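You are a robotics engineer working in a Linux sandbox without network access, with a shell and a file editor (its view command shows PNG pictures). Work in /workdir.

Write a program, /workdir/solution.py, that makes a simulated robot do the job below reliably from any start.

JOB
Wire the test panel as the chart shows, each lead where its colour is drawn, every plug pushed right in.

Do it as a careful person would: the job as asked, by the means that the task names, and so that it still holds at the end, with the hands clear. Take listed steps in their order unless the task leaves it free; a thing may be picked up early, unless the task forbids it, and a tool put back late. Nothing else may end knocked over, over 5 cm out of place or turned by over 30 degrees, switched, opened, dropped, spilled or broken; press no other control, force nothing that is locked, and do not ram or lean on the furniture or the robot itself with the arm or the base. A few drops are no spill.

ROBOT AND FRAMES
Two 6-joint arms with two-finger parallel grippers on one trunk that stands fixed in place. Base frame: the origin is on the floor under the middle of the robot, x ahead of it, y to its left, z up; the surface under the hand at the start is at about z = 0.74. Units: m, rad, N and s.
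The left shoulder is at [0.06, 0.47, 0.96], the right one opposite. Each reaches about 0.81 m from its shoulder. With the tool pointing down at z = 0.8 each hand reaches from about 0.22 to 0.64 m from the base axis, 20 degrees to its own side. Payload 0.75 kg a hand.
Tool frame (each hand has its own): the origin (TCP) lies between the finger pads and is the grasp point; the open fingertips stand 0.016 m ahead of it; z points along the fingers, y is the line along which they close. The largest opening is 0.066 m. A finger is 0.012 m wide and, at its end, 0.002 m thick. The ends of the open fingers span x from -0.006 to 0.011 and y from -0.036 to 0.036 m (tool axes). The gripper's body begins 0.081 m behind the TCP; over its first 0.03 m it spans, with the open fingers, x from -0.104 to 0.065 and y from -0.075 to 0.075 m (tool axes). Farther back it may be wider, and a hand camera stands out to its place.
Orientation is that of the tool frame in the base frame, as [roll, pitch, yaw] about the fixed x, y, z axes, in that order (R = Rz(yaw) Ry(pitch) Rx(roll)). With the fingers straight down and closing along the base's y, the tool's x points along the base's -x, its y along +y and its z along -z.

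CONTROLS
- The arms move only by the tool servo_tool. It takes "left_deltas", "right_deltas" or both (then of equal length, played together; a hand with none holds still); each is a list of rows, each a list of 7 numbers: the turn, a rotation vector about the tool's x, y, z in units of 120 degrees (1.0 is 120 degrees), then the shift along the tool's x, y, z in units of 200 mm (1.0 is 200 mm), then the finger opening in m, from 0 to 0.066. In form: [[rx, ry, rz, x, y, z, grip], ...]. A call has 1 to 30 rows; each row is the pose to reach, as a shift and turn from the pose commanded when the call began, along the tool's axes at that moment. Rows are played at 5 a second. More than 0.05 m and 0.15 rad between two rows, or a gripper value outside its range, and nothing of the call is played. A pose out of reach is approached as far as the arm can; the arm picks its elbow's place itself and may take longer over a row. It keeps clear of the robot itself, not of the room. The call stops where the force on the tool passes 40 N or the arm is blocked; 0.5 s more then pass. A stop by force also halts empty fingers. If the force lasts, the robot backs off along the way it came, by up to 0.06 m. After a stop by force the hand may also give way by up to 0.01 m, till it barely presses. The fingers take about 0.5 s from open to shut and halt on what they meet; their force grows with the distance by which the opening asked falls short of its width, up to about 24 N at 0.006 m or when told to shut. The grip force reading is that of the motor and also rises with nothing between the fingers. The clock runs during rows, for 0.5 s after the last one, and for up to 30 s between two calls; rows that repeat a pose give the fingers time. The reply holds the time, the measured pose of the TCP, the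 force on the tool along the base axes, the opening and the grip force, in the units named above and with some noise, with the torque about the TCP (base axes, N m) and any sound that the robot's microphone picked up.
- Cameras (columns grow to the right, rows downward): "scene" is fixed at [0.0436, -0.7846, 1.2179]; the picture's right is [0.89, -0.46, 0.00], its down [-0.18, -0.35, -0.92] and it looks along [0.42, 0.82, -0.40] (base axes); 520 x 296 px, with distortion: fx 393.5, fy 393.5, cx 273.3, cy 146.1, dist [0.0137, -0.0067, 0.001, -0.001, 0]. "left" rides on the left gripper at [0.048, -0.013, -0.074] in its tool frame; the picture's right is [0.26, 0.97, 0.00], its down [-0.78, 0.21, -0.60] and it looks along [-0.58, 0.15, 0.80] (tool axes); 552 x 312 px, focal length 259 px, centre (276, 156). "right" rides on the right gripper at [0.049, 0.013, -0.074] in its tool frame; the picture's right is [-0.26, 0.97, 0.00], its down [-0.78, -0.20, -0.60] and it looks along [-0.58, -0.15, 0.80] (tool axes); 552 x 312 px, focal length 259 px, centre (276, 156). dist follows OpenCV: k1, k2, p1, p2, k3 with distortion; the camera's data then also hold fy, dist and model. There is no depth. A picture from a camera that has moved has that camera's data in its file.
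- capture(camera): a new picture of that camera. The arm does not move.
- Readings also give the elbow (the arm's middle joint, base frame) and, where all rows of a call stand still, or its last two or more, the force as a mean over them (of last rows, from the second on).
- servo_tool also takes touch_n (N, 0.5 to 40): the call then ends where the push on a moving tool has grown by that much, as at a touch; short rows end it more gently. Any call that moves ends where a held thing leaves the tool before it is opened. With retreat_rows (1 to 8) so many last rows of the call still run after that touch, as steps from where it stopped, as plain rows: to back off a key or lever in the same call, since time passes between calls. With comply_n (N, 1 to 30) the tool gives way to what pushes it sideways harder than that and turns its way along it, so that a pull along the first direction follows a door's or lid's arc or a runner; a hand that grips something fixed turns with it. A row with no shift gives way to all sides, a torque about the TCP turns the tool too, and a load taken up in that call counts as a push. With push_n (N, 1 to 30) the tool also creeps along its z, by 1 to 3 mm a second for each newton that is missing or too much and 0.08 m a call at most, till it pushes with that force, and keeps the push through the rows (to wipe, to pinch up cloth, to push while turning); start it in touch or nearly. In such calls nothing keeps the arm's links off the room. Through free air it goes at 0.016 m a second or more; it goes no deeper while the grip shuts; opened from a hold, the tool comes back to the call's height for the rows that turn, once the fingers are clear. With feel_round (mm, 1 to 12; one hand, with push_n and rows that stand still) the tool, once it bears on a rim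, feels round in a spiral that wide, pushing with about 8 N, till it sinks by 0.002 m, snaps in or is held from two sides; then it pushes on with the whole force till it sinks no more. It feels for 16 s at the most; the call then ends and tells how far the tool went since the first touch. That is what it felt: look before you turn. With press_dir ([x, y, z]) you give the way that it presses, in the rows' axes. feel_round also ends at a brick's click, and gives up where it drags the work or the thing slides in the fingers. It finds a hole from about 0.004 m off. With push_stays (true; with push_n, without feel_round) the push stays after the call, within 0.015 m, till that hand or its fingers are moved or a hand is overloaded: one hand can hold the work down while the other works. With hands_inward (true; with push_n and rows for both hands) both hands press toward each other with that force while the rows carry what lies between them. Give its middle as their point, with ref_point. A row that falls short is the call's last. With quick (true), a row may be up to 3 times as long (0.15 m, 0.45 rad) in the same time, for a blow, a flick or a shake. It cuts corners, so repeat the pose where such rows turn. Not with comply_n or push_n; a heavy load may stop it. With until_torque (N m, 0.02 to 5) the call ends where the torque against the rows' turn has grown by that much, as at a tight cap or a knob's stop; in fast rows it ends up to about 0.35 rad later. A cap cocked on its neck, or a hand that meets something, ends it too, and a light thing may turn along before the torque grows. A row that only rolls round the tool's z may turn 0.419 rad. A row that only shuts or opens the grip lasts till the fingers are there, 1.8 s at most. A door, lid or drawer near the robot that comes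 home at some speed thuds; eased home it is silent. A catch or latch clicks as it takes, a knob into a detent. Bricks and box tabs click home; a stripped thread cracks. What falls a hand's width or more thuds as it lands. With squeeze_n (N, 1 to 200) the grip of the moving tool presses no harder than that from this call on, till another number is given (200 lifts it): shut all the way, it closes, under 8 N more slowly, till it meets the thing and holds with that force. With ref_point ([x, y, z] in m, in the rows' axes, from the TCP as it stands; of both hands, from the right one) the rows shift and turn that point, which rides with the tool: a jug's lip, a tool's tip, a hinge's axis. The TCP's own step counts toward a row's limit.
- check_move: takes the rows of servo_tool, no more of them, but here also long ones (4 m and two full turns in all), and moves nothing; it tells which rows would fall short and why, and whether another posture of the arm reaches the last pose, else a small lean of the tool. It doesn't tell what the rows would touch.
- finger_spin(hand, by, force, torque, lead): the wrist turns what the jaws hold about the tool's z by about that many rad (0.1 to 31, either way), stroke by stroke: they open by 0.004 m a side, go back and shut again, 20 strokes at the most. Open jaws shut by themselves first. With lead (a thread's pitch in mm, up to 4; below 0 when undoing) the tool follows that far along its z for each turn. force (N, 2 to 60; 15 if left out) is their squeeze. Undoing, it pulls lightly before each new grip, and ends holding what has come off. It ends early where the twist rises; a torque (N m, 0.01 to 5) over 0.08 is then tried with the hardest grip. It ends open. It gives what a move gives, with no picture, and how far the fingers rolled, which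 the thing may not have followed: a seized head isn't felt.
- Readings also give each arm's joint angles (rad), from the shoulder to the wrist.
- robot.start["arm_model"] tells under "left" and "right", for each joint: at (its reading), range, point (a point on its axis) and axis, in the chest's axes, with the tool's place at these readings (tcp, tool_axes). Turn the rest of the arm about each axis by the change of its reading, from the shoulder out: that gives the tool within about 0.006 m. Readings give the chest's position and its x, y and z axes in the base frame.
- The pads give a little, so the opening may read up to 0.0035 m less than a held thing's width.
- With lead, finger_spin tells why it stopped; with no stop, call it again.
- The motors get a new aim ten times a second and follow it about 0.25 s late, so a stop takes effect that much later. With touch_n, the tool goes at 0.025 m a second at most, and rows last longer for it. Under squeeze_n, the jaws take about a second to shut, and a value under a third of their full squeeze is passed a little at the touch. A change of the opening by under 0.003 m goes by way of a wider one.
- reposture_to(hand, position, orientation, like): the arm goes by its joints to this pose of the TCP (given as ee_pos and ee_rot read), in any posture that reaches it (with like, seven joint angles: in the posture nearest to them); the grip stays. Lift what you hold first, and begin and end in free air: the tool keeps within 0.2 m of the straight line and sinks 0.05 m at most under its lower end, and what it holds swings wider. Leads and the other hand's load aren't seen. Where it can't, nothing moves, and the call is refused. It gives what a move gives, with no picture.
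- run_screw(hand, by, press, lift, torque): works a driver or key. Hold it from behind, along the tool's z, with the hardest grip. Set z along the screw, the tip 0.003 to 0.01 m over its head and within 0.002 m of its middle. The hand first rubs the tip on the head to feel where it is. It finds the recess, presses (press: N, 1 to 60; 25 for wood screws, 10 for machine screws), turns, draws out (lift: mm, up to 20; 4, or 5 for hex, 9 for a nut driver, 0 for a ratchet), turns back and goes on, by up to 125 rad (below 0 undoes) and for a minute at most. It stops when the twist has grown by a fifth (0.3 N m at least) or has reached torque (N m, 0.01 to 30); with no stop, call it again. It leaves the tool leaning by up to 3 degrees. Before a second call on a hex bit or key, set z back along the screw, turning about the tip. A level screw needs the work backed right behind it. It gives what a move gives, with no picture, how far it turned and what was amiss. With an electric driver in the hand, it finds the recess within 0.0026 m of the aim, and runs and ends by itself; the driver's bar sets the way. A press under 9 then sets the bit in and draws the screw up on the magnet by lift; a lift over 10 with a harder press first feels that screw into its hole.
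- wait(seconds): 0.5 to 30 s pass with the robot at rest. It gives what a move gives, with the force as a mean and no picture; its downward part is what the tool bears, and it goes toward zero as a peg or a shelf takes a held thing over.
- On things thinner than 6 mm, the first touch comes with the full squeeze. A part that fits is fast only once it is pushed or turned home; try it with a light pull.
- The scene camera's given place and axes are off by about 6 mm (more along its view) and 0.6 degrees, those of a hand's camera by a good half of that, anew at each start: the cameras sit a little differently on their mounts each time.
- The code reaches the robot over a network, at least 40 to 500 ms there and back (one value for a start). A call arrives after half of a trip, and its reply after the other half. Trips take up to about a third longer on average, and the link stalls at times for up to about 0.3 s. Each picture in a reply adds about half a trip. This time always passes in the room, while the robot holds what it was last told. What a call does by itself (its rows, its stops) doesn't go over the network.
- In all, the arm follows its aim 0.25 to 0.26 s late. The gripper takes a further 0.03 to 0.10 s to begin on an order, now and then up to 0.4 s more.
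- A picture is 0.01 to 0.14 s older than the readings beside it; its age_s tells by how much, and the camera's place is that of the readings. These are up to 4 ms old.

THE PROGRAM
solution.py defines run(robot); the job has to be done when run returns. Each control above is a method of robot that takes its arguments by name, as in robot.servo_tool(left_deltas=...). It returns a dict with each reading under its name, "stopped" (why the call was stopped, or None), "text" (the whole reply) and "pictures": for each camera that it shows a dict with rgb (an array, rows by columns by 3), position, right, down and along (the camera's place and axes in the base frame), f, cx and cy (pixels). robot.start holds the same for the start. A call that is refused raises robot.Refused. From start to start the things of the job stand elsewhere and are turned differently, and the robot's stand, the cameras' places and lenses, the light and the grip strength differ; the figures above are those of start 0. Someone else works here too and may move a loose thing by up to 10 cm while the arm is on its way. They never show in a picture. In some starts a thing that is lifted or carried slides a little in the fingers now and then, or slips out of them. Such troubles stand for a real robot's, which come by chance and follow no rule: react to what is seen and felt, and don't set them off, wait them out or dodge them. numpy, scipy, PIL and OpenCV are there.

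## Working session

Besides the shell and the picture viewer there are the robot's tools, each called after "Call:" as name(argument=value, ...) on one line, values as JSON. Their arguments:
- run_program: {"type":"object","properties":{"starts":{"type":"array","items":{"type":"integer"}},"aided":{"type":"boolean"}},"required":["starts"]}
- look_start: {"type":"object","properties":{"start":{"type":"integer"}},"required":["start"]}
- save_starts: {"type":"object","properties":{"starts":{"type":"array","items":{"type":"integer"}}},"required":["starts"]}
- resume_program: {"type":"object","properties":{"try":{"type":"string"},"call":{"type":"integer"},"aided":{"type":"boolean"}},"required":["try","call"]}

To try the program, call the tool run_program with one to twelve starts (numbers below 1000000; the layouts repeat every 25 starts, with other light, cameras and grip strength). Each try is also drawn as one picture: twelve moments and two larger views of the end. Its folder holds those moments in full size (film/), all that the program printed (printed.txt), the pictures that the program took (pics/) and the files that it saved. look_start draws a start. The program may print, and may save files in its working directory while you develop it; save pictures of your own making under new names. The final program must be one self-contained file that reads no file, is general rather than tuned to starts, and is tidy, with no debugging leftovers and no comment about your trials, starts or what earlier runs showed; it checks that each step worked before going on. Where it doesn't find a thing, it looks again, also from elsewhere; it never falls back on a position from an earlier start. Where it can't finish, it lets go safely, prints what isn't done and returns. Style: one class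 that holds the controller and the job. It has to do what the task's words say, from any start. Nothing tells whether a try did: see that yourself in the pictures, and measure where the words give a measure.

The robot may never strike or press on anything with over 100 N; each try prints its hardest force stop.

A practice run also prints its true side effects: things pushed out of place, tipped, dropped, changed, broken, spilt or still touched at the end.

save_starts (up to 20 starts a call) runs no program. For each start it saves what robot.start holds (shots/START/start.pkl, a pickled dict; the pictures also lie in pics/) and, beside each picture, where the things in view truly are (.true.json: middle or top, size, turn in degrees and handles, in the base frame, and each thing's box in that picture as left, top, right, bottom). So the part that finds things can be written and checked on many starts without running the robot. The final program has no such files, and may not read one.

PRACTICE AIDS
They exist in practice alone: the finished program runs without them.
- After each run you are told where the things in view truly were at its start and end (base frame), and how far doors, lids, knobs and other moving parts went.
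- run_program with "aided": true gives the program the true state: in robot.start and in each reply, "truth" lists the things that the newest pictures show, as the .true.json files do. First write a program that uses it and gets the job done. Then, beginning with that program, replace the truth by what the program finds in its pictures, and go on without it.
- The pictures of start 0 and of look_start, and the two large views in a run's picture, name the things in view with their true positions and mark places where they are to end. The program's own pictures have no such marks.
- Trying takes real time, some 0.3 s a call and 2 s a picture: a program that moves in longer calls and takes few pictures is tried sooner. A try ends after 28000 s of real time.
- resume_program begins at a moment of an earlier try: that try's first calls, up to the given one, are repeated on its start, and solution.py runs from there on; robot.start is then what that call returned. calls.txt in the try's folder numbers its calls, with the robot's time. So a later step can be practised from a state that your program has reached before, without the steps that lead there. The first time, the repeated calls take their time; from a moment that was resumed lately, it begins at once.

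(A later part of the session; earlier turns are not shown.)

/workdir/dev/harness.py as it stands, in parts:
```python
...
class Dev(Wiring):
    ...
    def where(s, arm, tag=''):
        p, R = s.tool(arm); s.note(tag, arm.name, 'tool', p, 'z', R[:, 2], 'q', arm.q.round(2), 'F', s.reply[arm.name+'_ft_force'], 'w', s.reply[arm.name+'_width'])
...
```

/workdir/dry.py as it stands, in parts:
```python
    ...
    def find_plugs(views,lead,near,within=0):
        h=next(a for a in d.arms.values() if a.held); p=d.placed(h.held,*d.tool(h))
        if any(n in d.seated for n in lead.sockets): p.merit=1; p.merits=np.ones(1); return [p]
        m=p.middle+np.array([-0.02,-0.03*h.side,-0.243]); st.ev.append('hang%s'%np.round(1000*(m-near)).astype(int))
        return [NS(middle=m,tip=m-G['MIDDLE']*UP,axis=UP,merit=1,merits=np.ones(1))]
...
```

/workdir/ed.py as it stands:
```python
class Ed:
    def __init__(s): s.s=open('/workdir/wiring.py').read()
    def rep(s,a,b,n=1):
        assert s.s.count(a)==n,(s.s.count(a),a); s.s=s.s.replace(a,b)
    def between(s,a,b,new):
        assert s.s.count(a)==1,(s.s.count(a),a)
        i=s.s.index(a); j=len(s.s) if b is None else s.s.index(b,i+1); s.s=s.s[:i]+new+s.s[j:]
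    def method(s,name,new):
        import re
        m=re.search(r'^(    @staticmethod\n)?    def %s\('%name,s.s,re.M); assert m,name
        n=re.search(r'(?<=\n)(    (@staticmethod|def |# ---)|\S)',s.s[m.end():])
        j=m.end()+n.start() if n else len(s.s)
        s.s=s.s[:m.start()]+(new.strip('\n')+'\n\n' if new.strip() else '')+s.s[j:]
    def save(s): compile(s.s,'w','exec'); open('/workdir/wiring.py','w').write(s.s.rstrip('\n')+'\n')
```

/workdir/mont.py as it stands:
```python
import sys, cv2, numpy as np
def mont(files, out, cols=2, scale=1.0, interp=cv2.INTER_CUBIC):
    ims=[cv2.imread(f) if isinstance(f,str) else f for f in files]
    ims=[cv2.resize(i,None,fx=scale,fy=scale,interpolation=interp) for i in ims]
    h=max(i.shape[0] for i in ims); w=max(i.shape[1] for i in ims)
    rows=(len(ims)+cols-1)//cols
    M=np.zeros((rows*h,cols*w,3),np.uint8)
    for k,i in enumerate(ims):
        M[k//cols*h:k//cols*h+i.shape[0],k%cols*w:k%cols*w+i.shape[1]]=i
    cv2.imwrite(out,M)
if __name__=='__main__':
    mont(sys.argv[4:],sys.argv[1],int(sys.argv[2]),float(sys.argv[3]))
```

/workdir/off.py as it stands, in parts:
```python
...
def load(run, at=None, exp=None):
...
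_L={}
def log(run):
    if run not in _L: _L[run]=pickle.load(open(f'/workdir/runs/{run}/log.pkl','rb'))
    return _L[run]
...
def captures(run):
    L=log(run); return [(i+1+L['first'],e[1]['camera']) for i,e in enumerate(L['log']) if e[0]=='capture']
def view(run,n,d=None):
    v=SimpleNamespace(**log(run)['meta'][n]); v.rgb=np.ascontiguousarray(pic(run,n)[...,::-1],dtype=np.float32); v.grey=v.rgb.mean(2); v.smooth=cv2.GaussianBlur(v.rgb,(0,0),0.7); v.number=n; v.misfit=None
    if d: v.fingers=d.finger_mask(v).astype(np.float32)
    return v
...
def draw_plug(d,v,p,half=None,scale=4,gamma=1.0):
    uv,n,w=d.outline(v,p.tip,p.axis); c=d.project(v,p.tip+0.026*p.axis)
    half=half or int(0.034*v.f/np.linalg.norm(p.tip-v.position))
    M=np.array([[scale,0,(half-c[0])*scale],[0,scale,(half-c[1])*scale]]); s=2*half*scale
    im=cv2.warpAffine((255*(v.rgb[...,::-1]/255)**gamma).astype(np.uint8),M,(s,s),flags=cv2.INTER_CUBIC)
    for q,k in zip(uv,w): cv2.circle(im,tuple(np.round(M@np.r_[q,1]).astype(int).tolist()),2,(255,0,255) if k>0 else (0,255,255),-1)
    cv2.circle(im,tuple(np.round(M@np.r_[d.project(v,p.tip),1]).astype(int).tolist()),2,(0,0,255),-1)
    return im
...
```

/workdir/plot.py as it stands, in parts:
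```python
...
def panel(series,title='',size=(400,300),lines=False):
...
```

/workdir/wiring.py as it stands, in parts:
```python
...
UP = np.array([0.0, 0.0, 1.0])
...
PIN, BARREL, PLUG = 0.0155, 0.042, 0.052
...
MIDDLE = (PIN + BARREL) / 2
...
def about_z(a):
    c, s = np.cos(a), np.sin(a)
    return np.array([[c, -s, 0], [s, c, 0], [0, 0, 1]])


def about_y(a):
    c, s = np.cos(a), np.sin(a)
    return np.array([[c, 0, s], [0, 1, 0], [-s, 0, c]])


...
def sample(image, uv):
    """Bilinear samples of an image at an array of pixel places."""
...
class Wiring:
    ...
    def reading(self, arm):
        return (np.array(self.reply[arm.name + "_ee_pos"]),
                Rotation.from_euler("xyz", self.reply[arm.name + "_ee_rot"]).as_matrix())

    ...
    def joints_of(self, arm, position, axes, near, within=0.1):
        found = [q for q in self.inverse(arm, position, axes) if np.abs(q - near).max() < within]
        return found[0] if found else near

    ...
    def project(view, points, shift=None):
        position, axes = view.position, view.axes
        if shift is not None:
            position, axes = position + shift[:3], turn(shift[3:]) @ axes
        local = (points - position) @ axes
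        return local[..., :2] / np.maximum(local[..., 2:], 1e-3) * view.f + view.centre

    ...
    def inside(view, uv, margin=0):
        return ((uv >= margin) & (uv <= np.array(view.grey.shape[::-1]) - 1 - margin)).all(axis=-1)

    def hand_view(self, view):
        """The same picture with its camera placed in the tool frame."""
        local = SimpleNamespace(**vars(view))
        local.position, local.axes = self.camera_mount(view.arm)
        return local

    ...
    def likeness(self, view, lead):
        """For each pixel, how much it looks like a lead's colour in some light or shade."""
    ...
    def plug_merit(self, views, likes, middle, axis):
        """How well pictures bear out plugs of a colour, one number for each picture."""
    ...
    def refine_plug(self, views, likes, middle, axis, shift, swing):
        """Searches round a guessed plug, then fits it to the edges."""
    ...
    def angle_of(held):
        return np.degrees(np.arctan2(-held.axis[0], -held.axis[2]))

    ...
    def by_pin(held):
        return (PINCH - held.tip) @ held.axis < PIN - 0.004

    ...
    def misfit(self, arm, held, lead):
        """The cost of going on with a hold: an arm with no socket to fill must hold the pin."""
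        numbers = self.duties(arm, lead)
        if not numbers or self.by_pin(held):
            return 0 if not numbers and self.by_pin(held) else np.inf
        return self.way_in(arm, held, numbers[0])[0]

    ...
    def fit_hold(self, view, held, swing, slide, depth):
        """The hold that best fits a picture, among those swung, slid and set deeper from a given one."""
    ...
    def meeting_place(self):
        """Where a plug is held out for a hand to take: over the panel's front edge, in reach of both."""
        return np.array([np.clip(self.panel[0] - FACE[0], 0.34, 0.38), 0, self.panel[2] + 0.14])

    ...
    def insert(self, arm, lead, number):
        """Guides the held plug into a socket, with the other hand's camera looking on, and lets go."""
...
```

View /workdir/v/a.png

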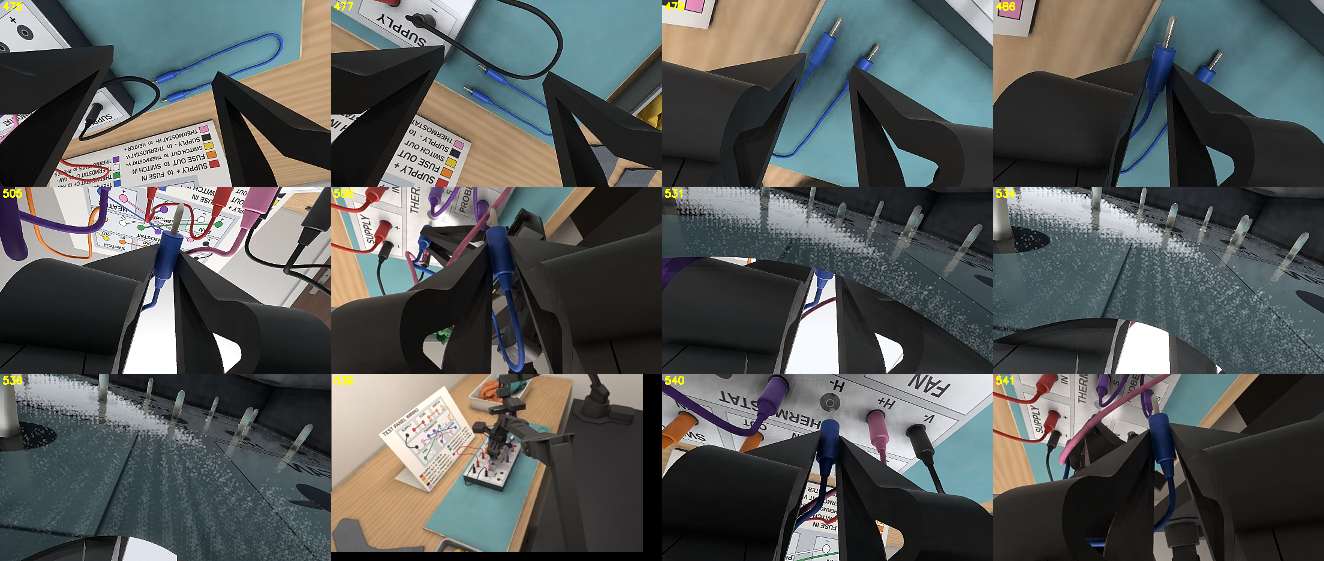

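```bash
cd /workdir && cat > hs.py <<'E'
"""all pictures of a held plug by the holder's own camera"""
from off import *
import re, glob, os
def cases(runs):
    for run in runs:
        L=log(run); d,G=load(run,sorted(L['states'])[0]); d.quiet=True
        shares=[(int(l.split()[0]),int(re.search(r'share \{(\d+)',l).group(1))) for l in open(f'runs/{run}/notes.txt') if ' share ' in l]
        for n,m in sorted(L['meta'].items()):
            k=[s for c,s in shares if c<n]
            if not k: continue
            lead=next(l for l in d.leads if k[-1] in l.sockets)
            yield d,G,run,n,m,lead
        _L.pop(run,None)
from off import _L
RUNS=[f'{r}_start{s}' for r in ('038','039') for s in (0,8,21,6)]
E
cat > t.py <<'E'
from hs import *
rows=[]
for d,G,run,n,m,lead in cases(RUNS):
    h=m['arm'].held
    if h is None or d.by_pin(h) or not 0.007<m['opening']<0.0135: continue
    v=view(run,n,d); local=d.hand_view(v); like=d.likeness(v,lead)
    fit=d.fit_hold(v,h,2,0.001,0.0005)
    aside=G['unit'](np.cross(fit.axis,local.position-fit.middle))
    s=np.linspace(G['PIN']+0.003,G['BARREL']-0.003,6)
    pts=fit.tip+s[:,None,None]*fit.axis+np.array([-0.003,0,0.003])[:,None]*aside
    tone=G['sample'](like,d.project(local,pts))
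    rows.append((run,n,lead.sockets,d.angle_of(fit),fit.support[0],tone.mean(),tone.mean(axis=1).min(),tone.mean(axis=0)))
import collections
by=collections.defaultdict(list)
for r in rows: by[r[2]].append(r)
for k,v in by.items():
    print(k,len(v),'support',np.percentile([r[4] for r in v],[0,10,50,90]).round(2),'tone',np.percentile([r[5] for r in v],[0,10,50,90]).round(2),'min',np.percentile([r[6] for r in v],[0,10,50,90]).round(2),np.mean([r[7] for r in v],axis=0).round(2))
for r in rows:
    if r[4]<0.3 or r[6]<0.3: print(r[0],r[1],r[2],round(r[3]),*np.round(r[4:7],2),end=' | ')
E
time python t.py
```

```text
(5, 12) 78 support [0.31 0.42 0.52 0.6 ] tone [0.42 0.65 0.83 0.91] min [0.37 0.51 0.65 0.84] [0.79 0.83 0.77]
(0, 6) 58 support [0.3  0.44 0.5  0.61] tone [0.65 0.76 0.92 0.99] min [0.43 0.61 0.83 0.99] [0.96 0.91 0.83]
(3, 4) 38 support [0.14 0.36 0.55 0.6 ] tone [0.49 0.61 0.81 0.89] min [0.32 0.45 0.64 0.79] [0.79 0.77 0.75]
(1, 2) 49 support [0.17 0.31 0.5  0.58] tone [0.15 0.31 0.81 0.89] min [0.   0.   0.64 0.83] [0.7  0.72 0.7 ]
(9, 15) 36 support [0.15 0.25 0.44 0.61] tone [0.64 0.73 0.88 0.95] min [0.   0.33 0.78 0.91] [0.84 0.81 0.87]
(7, 16) 18 support [0.34 0.35 0.48 0.55] tone [0.06 0.21 0.37 0.8 ] min [0.   0.   0.03 0.53] [0.34 0.53 0.37]
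(11, 14) 11 support [0.2  0.22 0.37 0.51] tone [0.12 0.3  0.44 0.93] min [0.   0.   0.   0.66] [0.5  0.53 0.49]
(8, 17) 10 support [0.32 0.37 0.44 0.55] tone [0.   0.   0.87 0.9 ] min [0.   0.   0.74 0.87] [0.6  0.65 0.6 ]
038_start0 270 (3, 4) 49 0.22 0.87 0.7 | 038_start8 299 (3, 4) 27 0.27 0.77 0.64 | 038_start8 519 (9, 15) 49 0.15 0.65 0.0 | 038_start8 521 (9, 15) 57 0.18 0.64 0.0 | 038_start8 532 (9, 15) 55 0.28 0.75 0.33 | 038_start8 546 (9, 15) 54 0.26 0.76 0.33 | 038_start8 549 (9, 15) 54 0.25 0.78 0.37 | 038_start8 560 (9, 15) 55 0.26 0.75 0.33 | 038_start8 563 (9, 15) 56 0.28 0.78 0.4 | 038_start8 574 (9, 15) 55 0.22 0.77 0.34 | 039_start0 456 (7, 16) 46 0.36 0.39 0.0 | 039_start0 460 (7, 16) 50 0.44 0.46 0.2 | 039_start0 462 (7, 16) 54 0.49 0.37 0.03 | 039_start0 463 (7, 16) 47 0.46 0.51 0.23 | 039_start0 477 (7, 16) 49 0.39 0.21 0.0 | 039_start0 479 (7, 16) 47 0.4 0.29 0.0 | 039_start0 486 (7, 16) 48 0.38 0.37 0.07 | 039_start0 587 (11, 14) 41 0.22 0.37 0.0 | 039_start0 591 (11, 14) 48 0.37 0.39 0.05 | 039_start0 593 (11, 14) 49 0.35 0.3 0.0 | 039_start0 599 (11, 14) 49 0.2 0.12 0.0 | 039_start0 609 (11, 14) 89 0.51 0.57 0.0 | 039_start0 616 (11, 14) 89 0.42 0.44 0.0 | 039_start0 623 (11, 14) 89 0.36 0.42 0.0 | 039_start0 630 (11, 14) 89 0.31 0.48 0.0 | 039_start0 632 (11, 14) 84 0.48 0.54 0.0 | 039_start8 289 (3, 4) 36 0.14 0.9 0.69 | 039_start21 195 (1, 2) 38 0.22 0.41 0.0 | 039_start21 197 (1, 2) 70 0.32 0.33 0.0 | 039_start21 203 (1, 2) 69 0.27 0.31 0.0 | 039_start21 206 (1, 2) 70 0.32 0.19 0.0 | 039_start21 208 (1, 2) 69 0.28 0.15 0.0 | 039_start21 210 (1, 2) 70 0.31 0.16 0.0 | 039_start21 212 (1, 2) 70 0.31 0.18 0.0 | 039_start21 215 (1, 2) 22 0.17 0.28 0.0 | 039_start6 436 (7, 16) 54 0.34 0.24 0.0 | 039_start6 440 (7, 16) 50 0.45 0.21 0.01 | 039_start6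 442 (7, 16) 50 0.56 0.29 0.03 | 039_start6 443 (7, 16) 41 0.55 0.45 0.16 | 039_start6 458 (7, 16) 41 0.52 0.21 0.0 | 039_start6 460 (7, 16) 42 0.49 0.25 0.0 | 039_start6 465 (7, 16) 43 0.35 0.06 0.0 | 039_start6 531 (8, 17) 83 0.39 0.01 0.0 | 039_start6 534 (8, 17) 82 0.41 0.0 0.0 | 039_start6 536 (8, 17) 83 0.32 0.0 0.0 | 
real	0m52.704s
user	0m51.709s
sys	0m0.992s
```

```bash
cd /workdir && cat > t.py <<'E'
from hs import *
ims=[]
for run,ns in (('039_start0',(456,462,477,587,591,599,609)),('039_start6',(436,442,465)),('038_start8',(519,546))):
    L=log(run); d,G=load(run,sorted(L['states'])[0]); d.quiet=True
    if run!='038_start8': print([(l.sockets,l.colour.round().astype(int).tolist()) for l in d.leads], [a.white.round(2) for a in d.arms.values()])
    for n in ns:
        v=view(run,n,d); local=d.hand_view(v); h=v.arm.held
        fit=d.fit_hold(v,h,2,0.001,0.0005)
        pts=fit.tip+np.linspace(0.0185,0.039,3)[:,None]*fit.axis
        print(n,v.arm.name,(G['sample'](v.smooth,d.project(local,pts))/v.arm.white).round().astype(int).tolist())
        ims.append(draw_plug(d,local,fit,half=80,scale=2))
mont(ims,'v/a.png',4,1.0)
E
python t.py
```

```text
[((5, 12), [239, 210, 61]), ((0, 6), [54, 54, 56]), ((3, 4), [247, 138, 53]), ((1, 2), [210, 67, 63]), ((9, 15), [127, 78, 179]), ((7, 16), [244, 152, 194]), ((11, 14), [252, 249, 246]), ((8, 17), [61, 104, 202]), ((10, 13), [62, 160, 84])] [array([1.01, 1.  , 0.99], dtype=float32), array([1., 1., 1.], dtype=float32)]
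456 right [[117, 73, 93], [74, 46, 57], [110, 66, 87]]
462 left [[132, 83, 105], [85, 51, 66], [87, 51, 67]]
477 right [[95, 64, 81], [64, 44, 56], [58, 36, 46]]
587 left [[99, 98, 92], [65, 63, 61], [97, 96, 95]]
591 right [[128, 129, 127], [87, 87, 86], [103, 103, 101]]
599 right [[92, 57, 71], [77, 47, 60], [59, 34, 46]]
609 left [[123, 129, 126], [100, 109, 105], [52, 60, 58]]
[((5, 12), [236, 209, 58]), ((3, 4), [242, 139, 51]), ((1, 2), [209, 67, 63]), ((0, 6), [56, 55, 57]), ((9, 15), [129, 79, 180]), ((7, 16), [241, 154, 195]), ((8, 17), [61, 105, 202]), ((10, 13), [64, 161, 85]), ((11, 14), [248, 246, 245])] [array([0.99, 1.  , 1.02], dtype=float32), array([1.02, 1.  , 0.98], dtype=float32)]
436 right [[92, 59, 71], [69, 42, 51], [60, 36, 44]]
442 left [[108, 67, 85], [81, 46, 62], [86, 49, 66]]
465 right [[87, 54, 66], [49, 33, 41], [66, 40, 51]]
519 left [[43, 34, 47], [101, 68, 137], [196, 119, 77]]
546 left [[78, 70, 82], [109, 77, 145], [166, 128, 158]]
```

View /workdir/v/a.png

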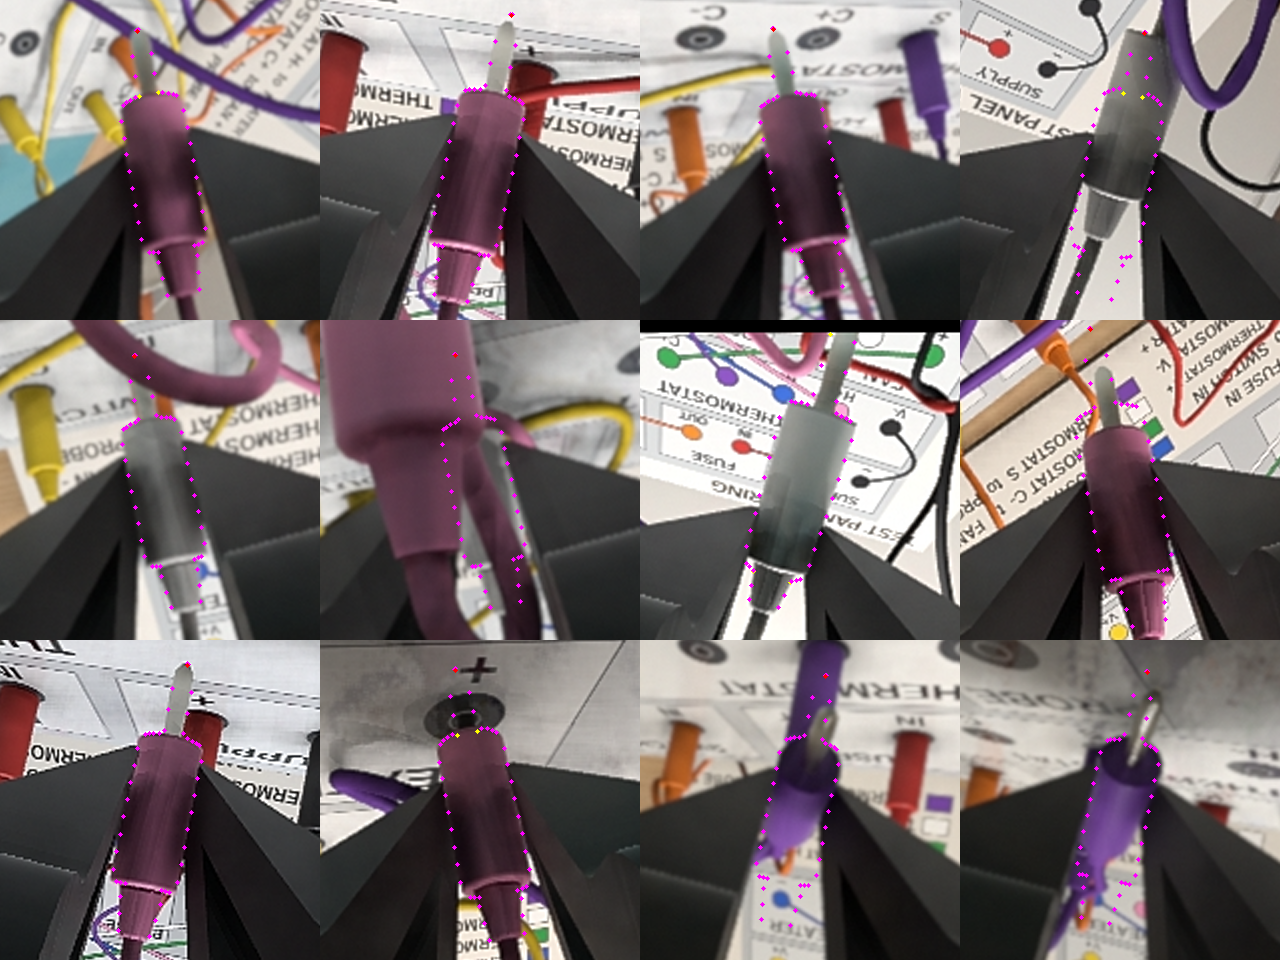

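```bash
cd /workdir && cat > t.py <<'E'
from hs import *
run='039_start0'; d,G=load(run,507); d.quiet=True; UP=G['UP']; ims=[]
lead=next(l for l in d.leads if 11 in l.sockets)
for ns in ((512,514),(534,536),(556,558),(575,577)):
    vs=[view(run,n,d) for n in ns]; likes=[d.likeness(v,lead) for v in vs]
    print([ (x['centre'],x['tilt']) for x in log(run)['log'][ns[1]-1][2]['truth'] if x['name']=='white test plug'])
    # true by brute force
    best=None
    for x in np.arange(0.35,0.42,0.012):
      for y in np.arange(-0.03,0.04,0.012):
        p=d.refine_plug(vs,likes,np.array([x,y,0.925]),UP,0.008,0.15)
        if p.axis[2]>0.9 and (best is None or p.support.mean()>best.support.mean()): best=p
    print('T',best.middle.round(3),best.axis.round(2),best.merits.round(2),best.support.round(2))
    ps=d.find_plugs(vs,lead,d.meeting_place(),0.1)
    for p in ps[:5]: print('  ',p.middle.round(3),p.axis.round(2),p.merits.round(2),p.support.round(2))
    ims+=[draw_plug(d,v,p,half=45,scale=3) for p in (best,ps[0]) for v in vs]
mont(ims,'v/a.png',4,1.0)
E
python t.py
```

```text
[]
T [0.414 0.004 0.933] [0.   0.11 0.99] [0.73 0.74] [0.37 0.41]
   [ 0.322 -0.013  0.94 ] [-0.26  0.54  0.8 ] [0.84 0.65] [0.42 0.17]
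   [ 0.379 -0.019  0.852] [-0.99  0.15 -0.04] [0.74 0.59] [0.31 0.22]
   [ 0.283 -0.006  0.913] [-0.91 -0.36  0.22] [0.69 0.62] [0.15 0.27]
   [ 0.38  -0.     0.868] [-0.87  0.27 -0.42] [0.61 0.7 ] [0.22 0.31]
   [ 0.379 -0.042  0.866] [-0.92 -0.26 -0.29] [0.75 0.52] [0.33 0.25]
[]
T [ 0.411 -0.009  0.92 ] [0.03 0.14 0.99] [0.66 0.64] [0.45 0.4 ]
   [ 0.359 -0.006  0.864] [-0.88  0.44 -0.16] [0.65 0.93] [0.23 0.41]
   [ 0.376 -0.014  0.848] [-0.87  0.48 -0.11] [0.65 0.82] [0.28 0.47]
   [0.435 0.005 0.89 ] [0.58 0.8  0.16] [0.73 0.68] [0.23 0.39]
   [0.334 0.025 0.899] [-0.48  0.16  0.87] [0.73 0.59] [0.25 0.37]
   [0.317 0.028 0.887] [-0.92 -0.26 -0.28] [0.8  0.45] [0.31 0.23]
[]
T [0.367 0.036 0.928] [-0.12  0.    0.99] [0.6 0.6] [0.34 0.4 ]
   [0.362 0.084 0.889] [-0.58 -0.07  0.81] [0.71 0.79] [0.22 0.28]
   [0.342 0.039 0.899] [-0.98  0.2  -0.08] [0.7  0.76] [0.36 0.25]
   [0.41  0.008 0.853] [-0.86 -0.03 -0.51] [0.87 0.59] [0.55 0.31]
   [0.409 0.012 0.971] [ 0.06 -0.05  1.  ] [0.78 0.6 ] [0.39 0.33]
   [0.37  0.047 0.88 ] [-0.95  0.06 -0.31] [0.59 0.78] [0.3  0.32]
[]
T [0.346 0.019 0.925] [-0.06  0.12  0.99] [0.57 0.68] [0.33 0.42]
   [0.407 0.002 0.933] [-0.59 -0.11  0.8 ] [0.82 0.67] [0.37 0.32]
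   [0.371 0.055 0.926] [-0.21 -0.34  0.92] [0.88 0.58] [0.43 0.22]
   [0.316 0.012 0.888] [-0.89 -0.19 -0.42] [0.76 0.67] [0.25 0.28]
   [ 0.358 -0.003  0.928] [-0.25  0.48  0.84] [0.75 0.66] [0.36 0.31]
   [0.38  0.001 0.868] [-0.93  0.08 -0.35] [0.59 0.73] [0.32 0.34]
```

View /workdir/v/a.png

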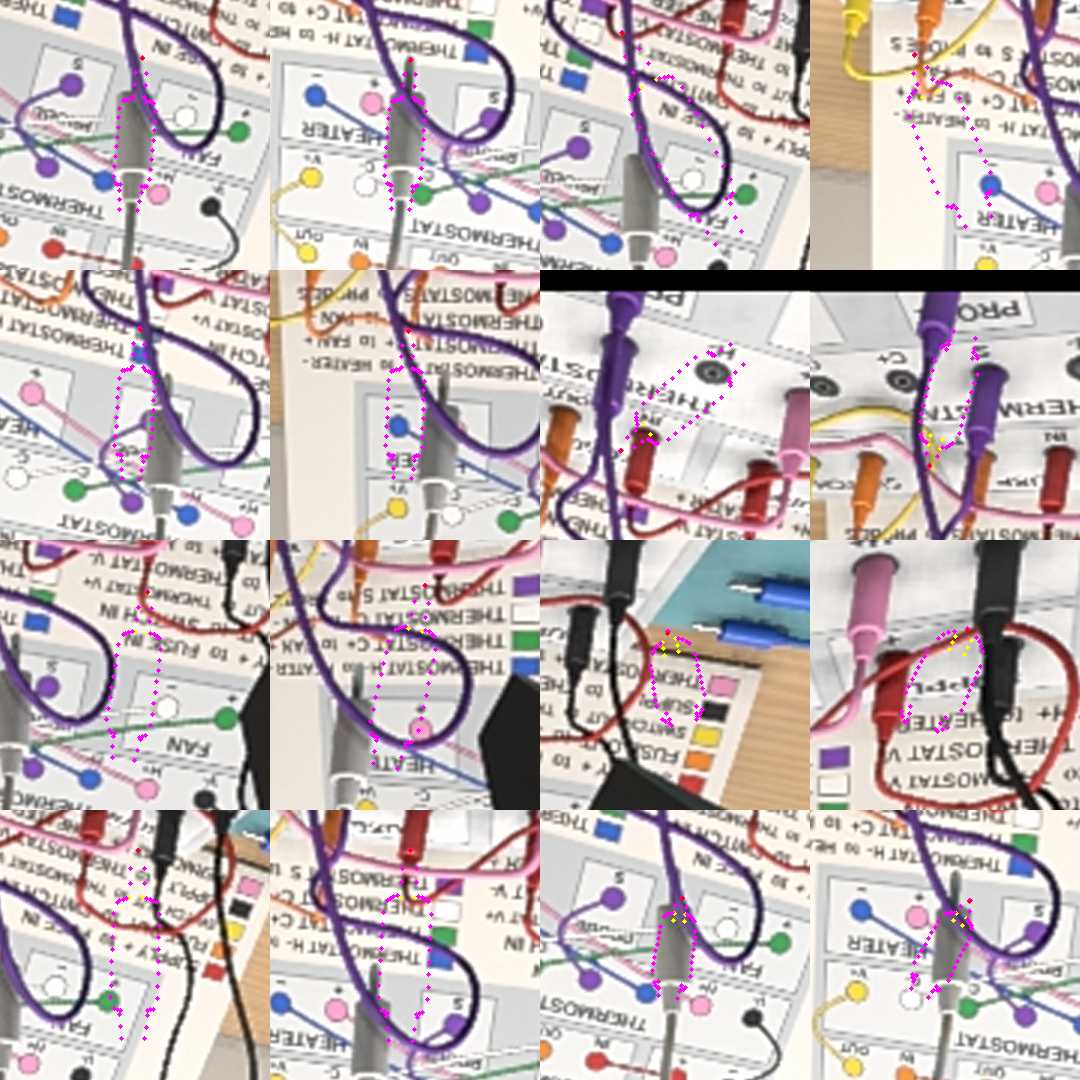

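```bash
cd /workdir && cat > t.py <<'E'
from hs import *
L=log('039_start6')
for n in (537,538,542,543):
    name,a,r=L['log'][n-1]
    print(n,name,{k:(len(v),np.round(v[0],3).tolist(),np.round(v[-1],3).tolist()) for k,v in a.items() if 'deltas' in k})
    print('   ',r['left_joint angles'],r['right_joint angles'],[k for k in r if 'reach' in k],r['stopped'])
print(L['log'][537][2]['text'][:900])
d,G=load('039_start6',546)
for a in d.arms.values(): print(a.q, d.joints_of(a,*a.command,a.q,1.0), a.command[0], d.reading(a)[0], a.upper,a.fore,a.hand,a.bend, a.limits)
E
python t.py
```

```text
537 servo_tool {'left_deltas': (2, [0.001, -0.011, -0.01, -0.097, -0.024, -0.005, 0.0], [0.002, -0.022, -0.02, -0.195, -0.046, -0.012, 0.0])}
    [1.185, 0.939, 0.0, 1.606, -1.836, 1.222, 2.548] [0.817, 0.73, 0.0, 0.922, 0.325, 1.433, -1.461] [] None
538 servo_tool {'left_deltas': (14, [-0.002, 0.046, -0.002, 0.008, 0.005, 0.01, 0.0], [-0.033, 0.614, -0.033, -0.146, 0.035, 0.065, 0.0])}
    [0.916, 0.723, 0.0, 1.222, -0.291, 1.035, 1.093] [0.806, 0.724, 0.0, 0.92, 0.323, 1.435, -1.457] ['left hand out of reach, approached as far as the arm can'] None
542 servo_tool {'left_deltas': (2, [0.007, -0.005, -0.006, -0.056, -0.003, -0.151, 0.0], [0.006, -0.005, -0.007, -0.086, -0.001, -0.247, 0.0])}
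    [0.916, 0.723, 0.0, 1.22, -0.291, 1.037, 1.091] [0.806, 0.726, 0.0, 0.92, 0.323, 1.435, -1.457] ['left hand out of reach, approached as far as the arm can'] None
543 servo_tool {'left_deltas': (24, [-0.001, -0.0, -0.005, -0.053, 0.056, -0.158, 0.0], [0.136, 0.066, 0.643, -0.041, -0.031, -0.109, 0.0]), 'right_deltas': (24, [0.008, 0.001, 0.003, 0.04, 0.022, -0.106, 0.0], [0.241, -0.085, 0.522, -0.55, 0.149, 0.054, 0.0])}
    [0.911, 0.707, 0.0, 1.22, -0.284, 1.059, 1.084] [0.792, 0.705, 0.0, 0.949, 0.323, 1.438, -1.478] ['left hand out of reach, approached as far as the arm can'] None
t: 983.4
left_ee_pos: [0.4387, 0.0581, 0.8463]
left_ee_rot: [-3.14, 0.309, -3.094]
left_ft_force: [-6.3, 10.8, -1.2]
left_torque: [-0.2, -0.29, -0.19]
left_width: 0.0112
left_gripper_force: 32.1
left_joint angles: [0.916, 0.723, 0.0, 1.222, -0.291, 1.035, 1.093]
left_elbow: [0.2105, 0.2786, 1.1441]
left hand out of reach, approached as far as the arm can: row 13 (row 13: the arm would meet the other arm; short by 0.002 m and 0.07 rad)
right_ee_pos: [0.3994, -0.0252, 0.9335]
right_ee_rot: [-3.122, 0.328, -0.909]
right_ft_force: [-0.7, -3.6, 1.0]
right_torque: [0.0, 0.11, -0.02]
right_width: 0.011
right_gripper_force: 32.8
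right_joint angles: [0.806, 0.724, 0.0, 0.92, 0.323, 1.435, -1.457]
right_elbow: [0.2295, -0.293, 1.1456]
left joints allow a turn about the tool's z of: [4.014, -1.92]
chest position: [-0.0001, 0.0, 0.9601]
chest axes: [[1.0, 0.0, 0.0], [0.0, 1.0, 0.0], [0.0, 0.0, 1.0]]
[ 0.9104  0.7072  1.2195 -0.2834  1.0595  1.0854] [ 0.9104  0.7072  1.2195 -0.2834  1.0595  1.0854] [0.4387 0.0618 0.8541] [0.4387 0.0618 0.8541] 0.305863204717403 0.2999710152664754 0.1997140706109612 0.1957921801190124 [[-3.0543 -1.8151  0.0349 -3.0543 -1.8326 -3.0543]
 [ 3.0543  1.2217  3.1067  3.0543  2.1991  3.0543]]
[ 0.792   0.7052  0.9498  0.3246  1.4384 -1.4789] [ 0.792   0.7052  0.9498  0.3246  1.4384 -1.4789] [0.3034 0.0443 0.9561] [ 0.4008 -0.0347  0.9353] 0.3058314241538956 0.3000030833174886 0.1998254488297224 0.19597741454403073 [[-3.0543 -1.8151  0.0349 -3.0543 -1.8326 -3.0543]
 [ 3.0543  1.2217  3.1067  3.0543  2.1991  3.0543]]
```

```bash
cd /workdir && cat > t.py <<'E'
from ed import Ed
e=Ed()
e.method('likeness','''
    @staticmethod
    def colour_gap(pixels, colour, darkest):
        """How far pixels are from a colour in any light or shade."""
        shade = np.clip(pixels @ colour / (colour @ colour), darkest, 1.25)
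        gap = pixels - shade[..., None] * colour
        gap -= np.clip(gap.mean(axis=-1, keepdims=True), 0, 12)
        return np.sqrt(np.einsum("...k,...k", gap, gap)) / (pixels.max(axis=-1) + 40)

    def likeness(self, view, lead):
        """For each pixel, how much it looks like a lead's colour and unlike the others."""
        if view.misfit is None:
            pixels = view.smooth / view.arm.white
            view.misfit = {other.sockets: self.colour_gap(pixels, other.colour, 0.33 if other.colour.min() > 190 else 0.15)
                           for other in self.leads}
        own = view.misfit[lead.sockets]
        rival = np.min([misfit for key, misfit in view.misfit.items() if key != lead.sockets], axis=0)
        like = np.exp(-(own / 0.13) ** 2) / (1 + np.exp(np.clip((own - rival) / 0.02 - 2, -9, 9)))
        return like.astype(np.float32)
''')
e.method('cable_above','''
    def trace_cable(self, views, lead, place):
        """The course of a cable that hangs down toward a place."""
        grid = np.arange(-0.08, 0.0801, 0.002)
        points = place + np.stack(np.meshgrid(np.arange(0.15, -0.03, -0.005), grid, grid, indexing="ij")[::-1], axis=-1)
        merits = []
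        for view in views:
            ridge = np.linalg.norm(view.smooth - cv2.medianBlur(view.smooth.astype(np.uint8), 21), axis=2)
            ridge = cv2.GaussianBlur(ridge / (ridge + 25) * (0.1 + self.likeness(view, lead)), (0, 0), 1.3)
            uv = self.project(view, points)
            merits.append(sample(np.where(view.fingers > 0, np.float32(0.15), ridge), uv) * self.inside(view, uv))
        merits = np.mean(merits, axis=0) + np.min(merits, axis=0)
        steps = np.array(list(product(range(-2, 3), repeat=2)))
        total, choices = merits[0], []
        for merit in merits[1:]:
            padded = np.pad(total, 2, constant_values=-9)
            ways = np.array([padded[2 + a:len(grid) + 2 + a, 2 + b:len(grid) + 2 + b] - 0.05 * (a * a + b * b)
                             for a, b in steps])
            choices.append(ways.argmax(axis=0))
            total = ways.max(axis=0) + merit
        cells = [np.unravel_index(total.argmax(), total.shape)]
        for choice in choices[::-1]:
            cells.insert(0, tuple(cells[0] + steps[choice[cells[0]]]))
        return np.array([level[cell] for level, cell in zip(points, cells)])

    def find_hanging(self, views, lead, place):
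        """Finds the plug at the end of a hanging cable, and where the cable passes 0.1 m above it."""
        course = self.trace_cable(views, lead, place)
        likes = [self.likeness(view, lead) * (view.fingers == 0) for view in views]
        axes = np.array([UP] + [about_z(azimuth) @ about_y(tilt) @ UP for tilt in (0.3, 0.6, 0.9, 1.2)
                                for azimuth in np.arange(12) * np.pi / 6])
        rears = course[course[:, 2] < place[2] + 0.08]
        middles, axes = (rears[:, None] - (PLUG - MIDDLE) * axes).reshape(-1, 3), np.tile(axes, (len(rears), 1))
        merits = self.plug_merit(views, likes, middles, axes).mean(axis=0) + 0.1 * axes[:, 2]
        plugs = []
        for _ in range(5):
            best = merits.argmax()
            plugs.append(self.refine_plug(views, likes, middles[best], axes[best], 0.005, 0.25))
            merits[np.linalg.norm(middles - middles[best], axis=1) < 0.008] = 0
        plug = max(plugs, key=lambda plug: plug.merit + 2 * plug.support.mean() + 0.2 * plug.axis[2])
        plug.cable = course[np.abs(course[:, 2] - plug.middle[2] - 0.123).argmin()]
        return plug
''')
e.save()
E
python t.py && cat > t2.py <<'E'
from hs import *
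import time
ims=[]
for run in RUNS:
    L=log(run); d,G=load(run,sorted(L['states'])[0]); d.quiet=True
    lines=open(f'runs/{run}/notes.txt').read().split('\n'); caps=captures(run); lead=None
    for i,l in enumerate(lines):
        w=l.split()
        if len(w)>3 and w[3]=='share': k=int(re.search(r'share \{(\d+)',l).group(1)); lead=next(x for x in d.leads if k in x.sockets)
        if len(w)>3 and w[3]=='MARK': mk=int(w[0])
        if ' in air [(' in l:
            n=int(w[0]); old=eval(l.split('in air')[1])
            d,G=load(run,mk); d.quiet=True; lead=next(x for x in d.leads if k in x.sockets)
            if any(s in d.seated for s in lead.sockets): continue
            ns=[c for c,_ in caps if mk<c<=n and c in L['meta']][-2:]
            vs=[view(run,c,d) for c in ns]; t0=time.time()
            p=d.find_hanging(vs,lead,np.array([np.clip(d.panel[0]-0.088,0.34,0.38)+0.01,0,d.panel[2]+0.14]))
            dist=1000*np.linalg.norm(p.middle-old[0][0])
            s=f'{run[:3]}_{run[9:]} {n} {lead.sockets} d{dist:.0f} z{p.axis[2]:.2f} m{p.merit:.2f} s{p.support.mean():.2f}'
            print(s,end=' | ')
            if dist>3: ims+=[draw_plug(d,v,p,half=45,scale=2) for v in vs]
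    _L.pop(run,None)
print(time.time()-t0)
mont(ims,'v/a.png',6,1.0)
E
sed -i 's/^from hs import \*/from hs import *\nfrom off import _L/' t2.py; time python t2.py
```

```text
038_0 74 (5, 12) d1 z1.00 m0.96 s0.58 | 038_0 162 (0, 6) d0 z1.00 m1.03 s0.76 | 038_0 237 (3, 4) d1 z1.00 m0.83 s0.63 | 038_0 258 (3, 4) d0 z0.98 m0.81 s0.60 | 038_8 72 (5, 12) d2 z1.00 m0.83 s0.55 | 038_8 164 (0, 6) d3 z0.98 m0.93 s0.46 | 038_8 235 (3, 4) d0 z1.00 m0.85 s0.70 | 038_8 253 (3, 4) d0 z0.80 m0.87 s0.59 | 038_8 343 (1, 2) d3 z0.99 m0.81 s0.50 | 038_8 476 (9, 15) d1 z0.99 m0.98 s0.75 | 038_21 70 (5, 12) d3 z1.00 m0.81 s0.59 | 038_21 164 (1, 2) d2 z1.00 m0.97 s0.69 | 038_21 182 (1, 2) d1 z0.77 m0.92 s0.61 | 038_21 203 (1, 2) d0 z0.85 m0.93 s0.74 | 038_21 295 (0, 6) d2 z0.99 m0.93 s0.66 | 038_21 317 (0, 6) d1 z0.99 m0.92 s0.71 | 038_21 335 (0, 6) d0 z0.76 m0.88 s0.68 | 038_6 72 (5, 12) d1 z1.00 m0.94 s0.72 | 038_6 93 (5, 12) d0 z1.00 m0.95 s0.78 | 038_6 114 (5, 12) d3 z1.00 m0.95 s0.70 | 038_6 126 (5, 12) d0 z1.00 m0.95 s0.71 | 038_6 199 (3, 4) d0 z1.00 m0.95 s0.80 | 038_6 220 (3, 4) d1 z1.00 m0.95 s0.76 | 039_0 74 (5, 12) d0 z1.00 m0.98 s0.74 | 039_0 169 (0, 6) d0 z1.00 m1.02 s0.79 | 039_0 237 (3, 4) d0 z1.00 m0.93 s0.57 | 039_0 303 (1, 2) d0 z1.00 m0.96 s0.78 | 039_0 376 (9, 15) d0 z0.99 m0.86 s0.54 | 039_0 446 (7, 16) d1 z1.00 m0.93 s0.56 | 039_0 514 (11, 14) d94 z0.96 m0.76 s0.45 | 039_0 536 (11, 14) d92 z0.93 m0.76 s0.35 | 039_0 558 (11, 14) d105 z0.95 m0.69 s0.41 | 039_0 577 (11, 14) d8 z0.90 m0.76 s0.35 | 039_8 72 (5, 12) d1 z1.00 m0.79 s0.63 | 039_8 154 (0, 6) d1 z0.99 m0.99 s0.50 | 039_8 224 (3, 4) d0 z1.00 m0.82 s0.73 | 039_8 243 (3, 4) d0 z0.80 m0.81 s0.72 | 039_21 72 (5, 12) d1 z1.00 m0.84 s0.62 | 039_21 140 (1, 2) d1 z1.00 m1.01 s0.74 | 039_21 159 (1, 2) d1 z0.77 m0.72 s0.75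 | 039_21 183 (1, 2) d0 z0.99 m0.98 s0.66 | 039_21 228 (1, 2) d1 z0.36 m0.87 s0.73 | 039_21 239 (1, 2) d0 z0.41 m0.86 s0.65 | 039_21 250 (1, 2) d0 z0.41 m0.91 s0.73 | 039_21 261 (1, 2) d1 z0.41 m0.83 s0.74 | 039_21 272 (1, 2) d0 z0.41 m0.83 s0.77 | 039_6 70 (5, 12) d1 z1.00 m0.97 s0.74 | 039_6 143 (3, 4) d1 z1.00 m0.96 s0.79 | 039_6 215 (1, 2) d0 z1.00 m1.04 s0.73 | 039_6 286 (0, 6) d1 z1.00 m0.94 s0.79 | 039_6 355 (9, 15) d1 z1.00 m0.99 s0.79 | 039_6 426 (7, 16) d0 z1.00 m0.90 s0.79 | 039_6 493 (8, 17) d1 z1.00 m0.97 s0.76 | 0.7474377155303955
real	0m53.273s
user	0m51.567s
sys	0m1.743s
```

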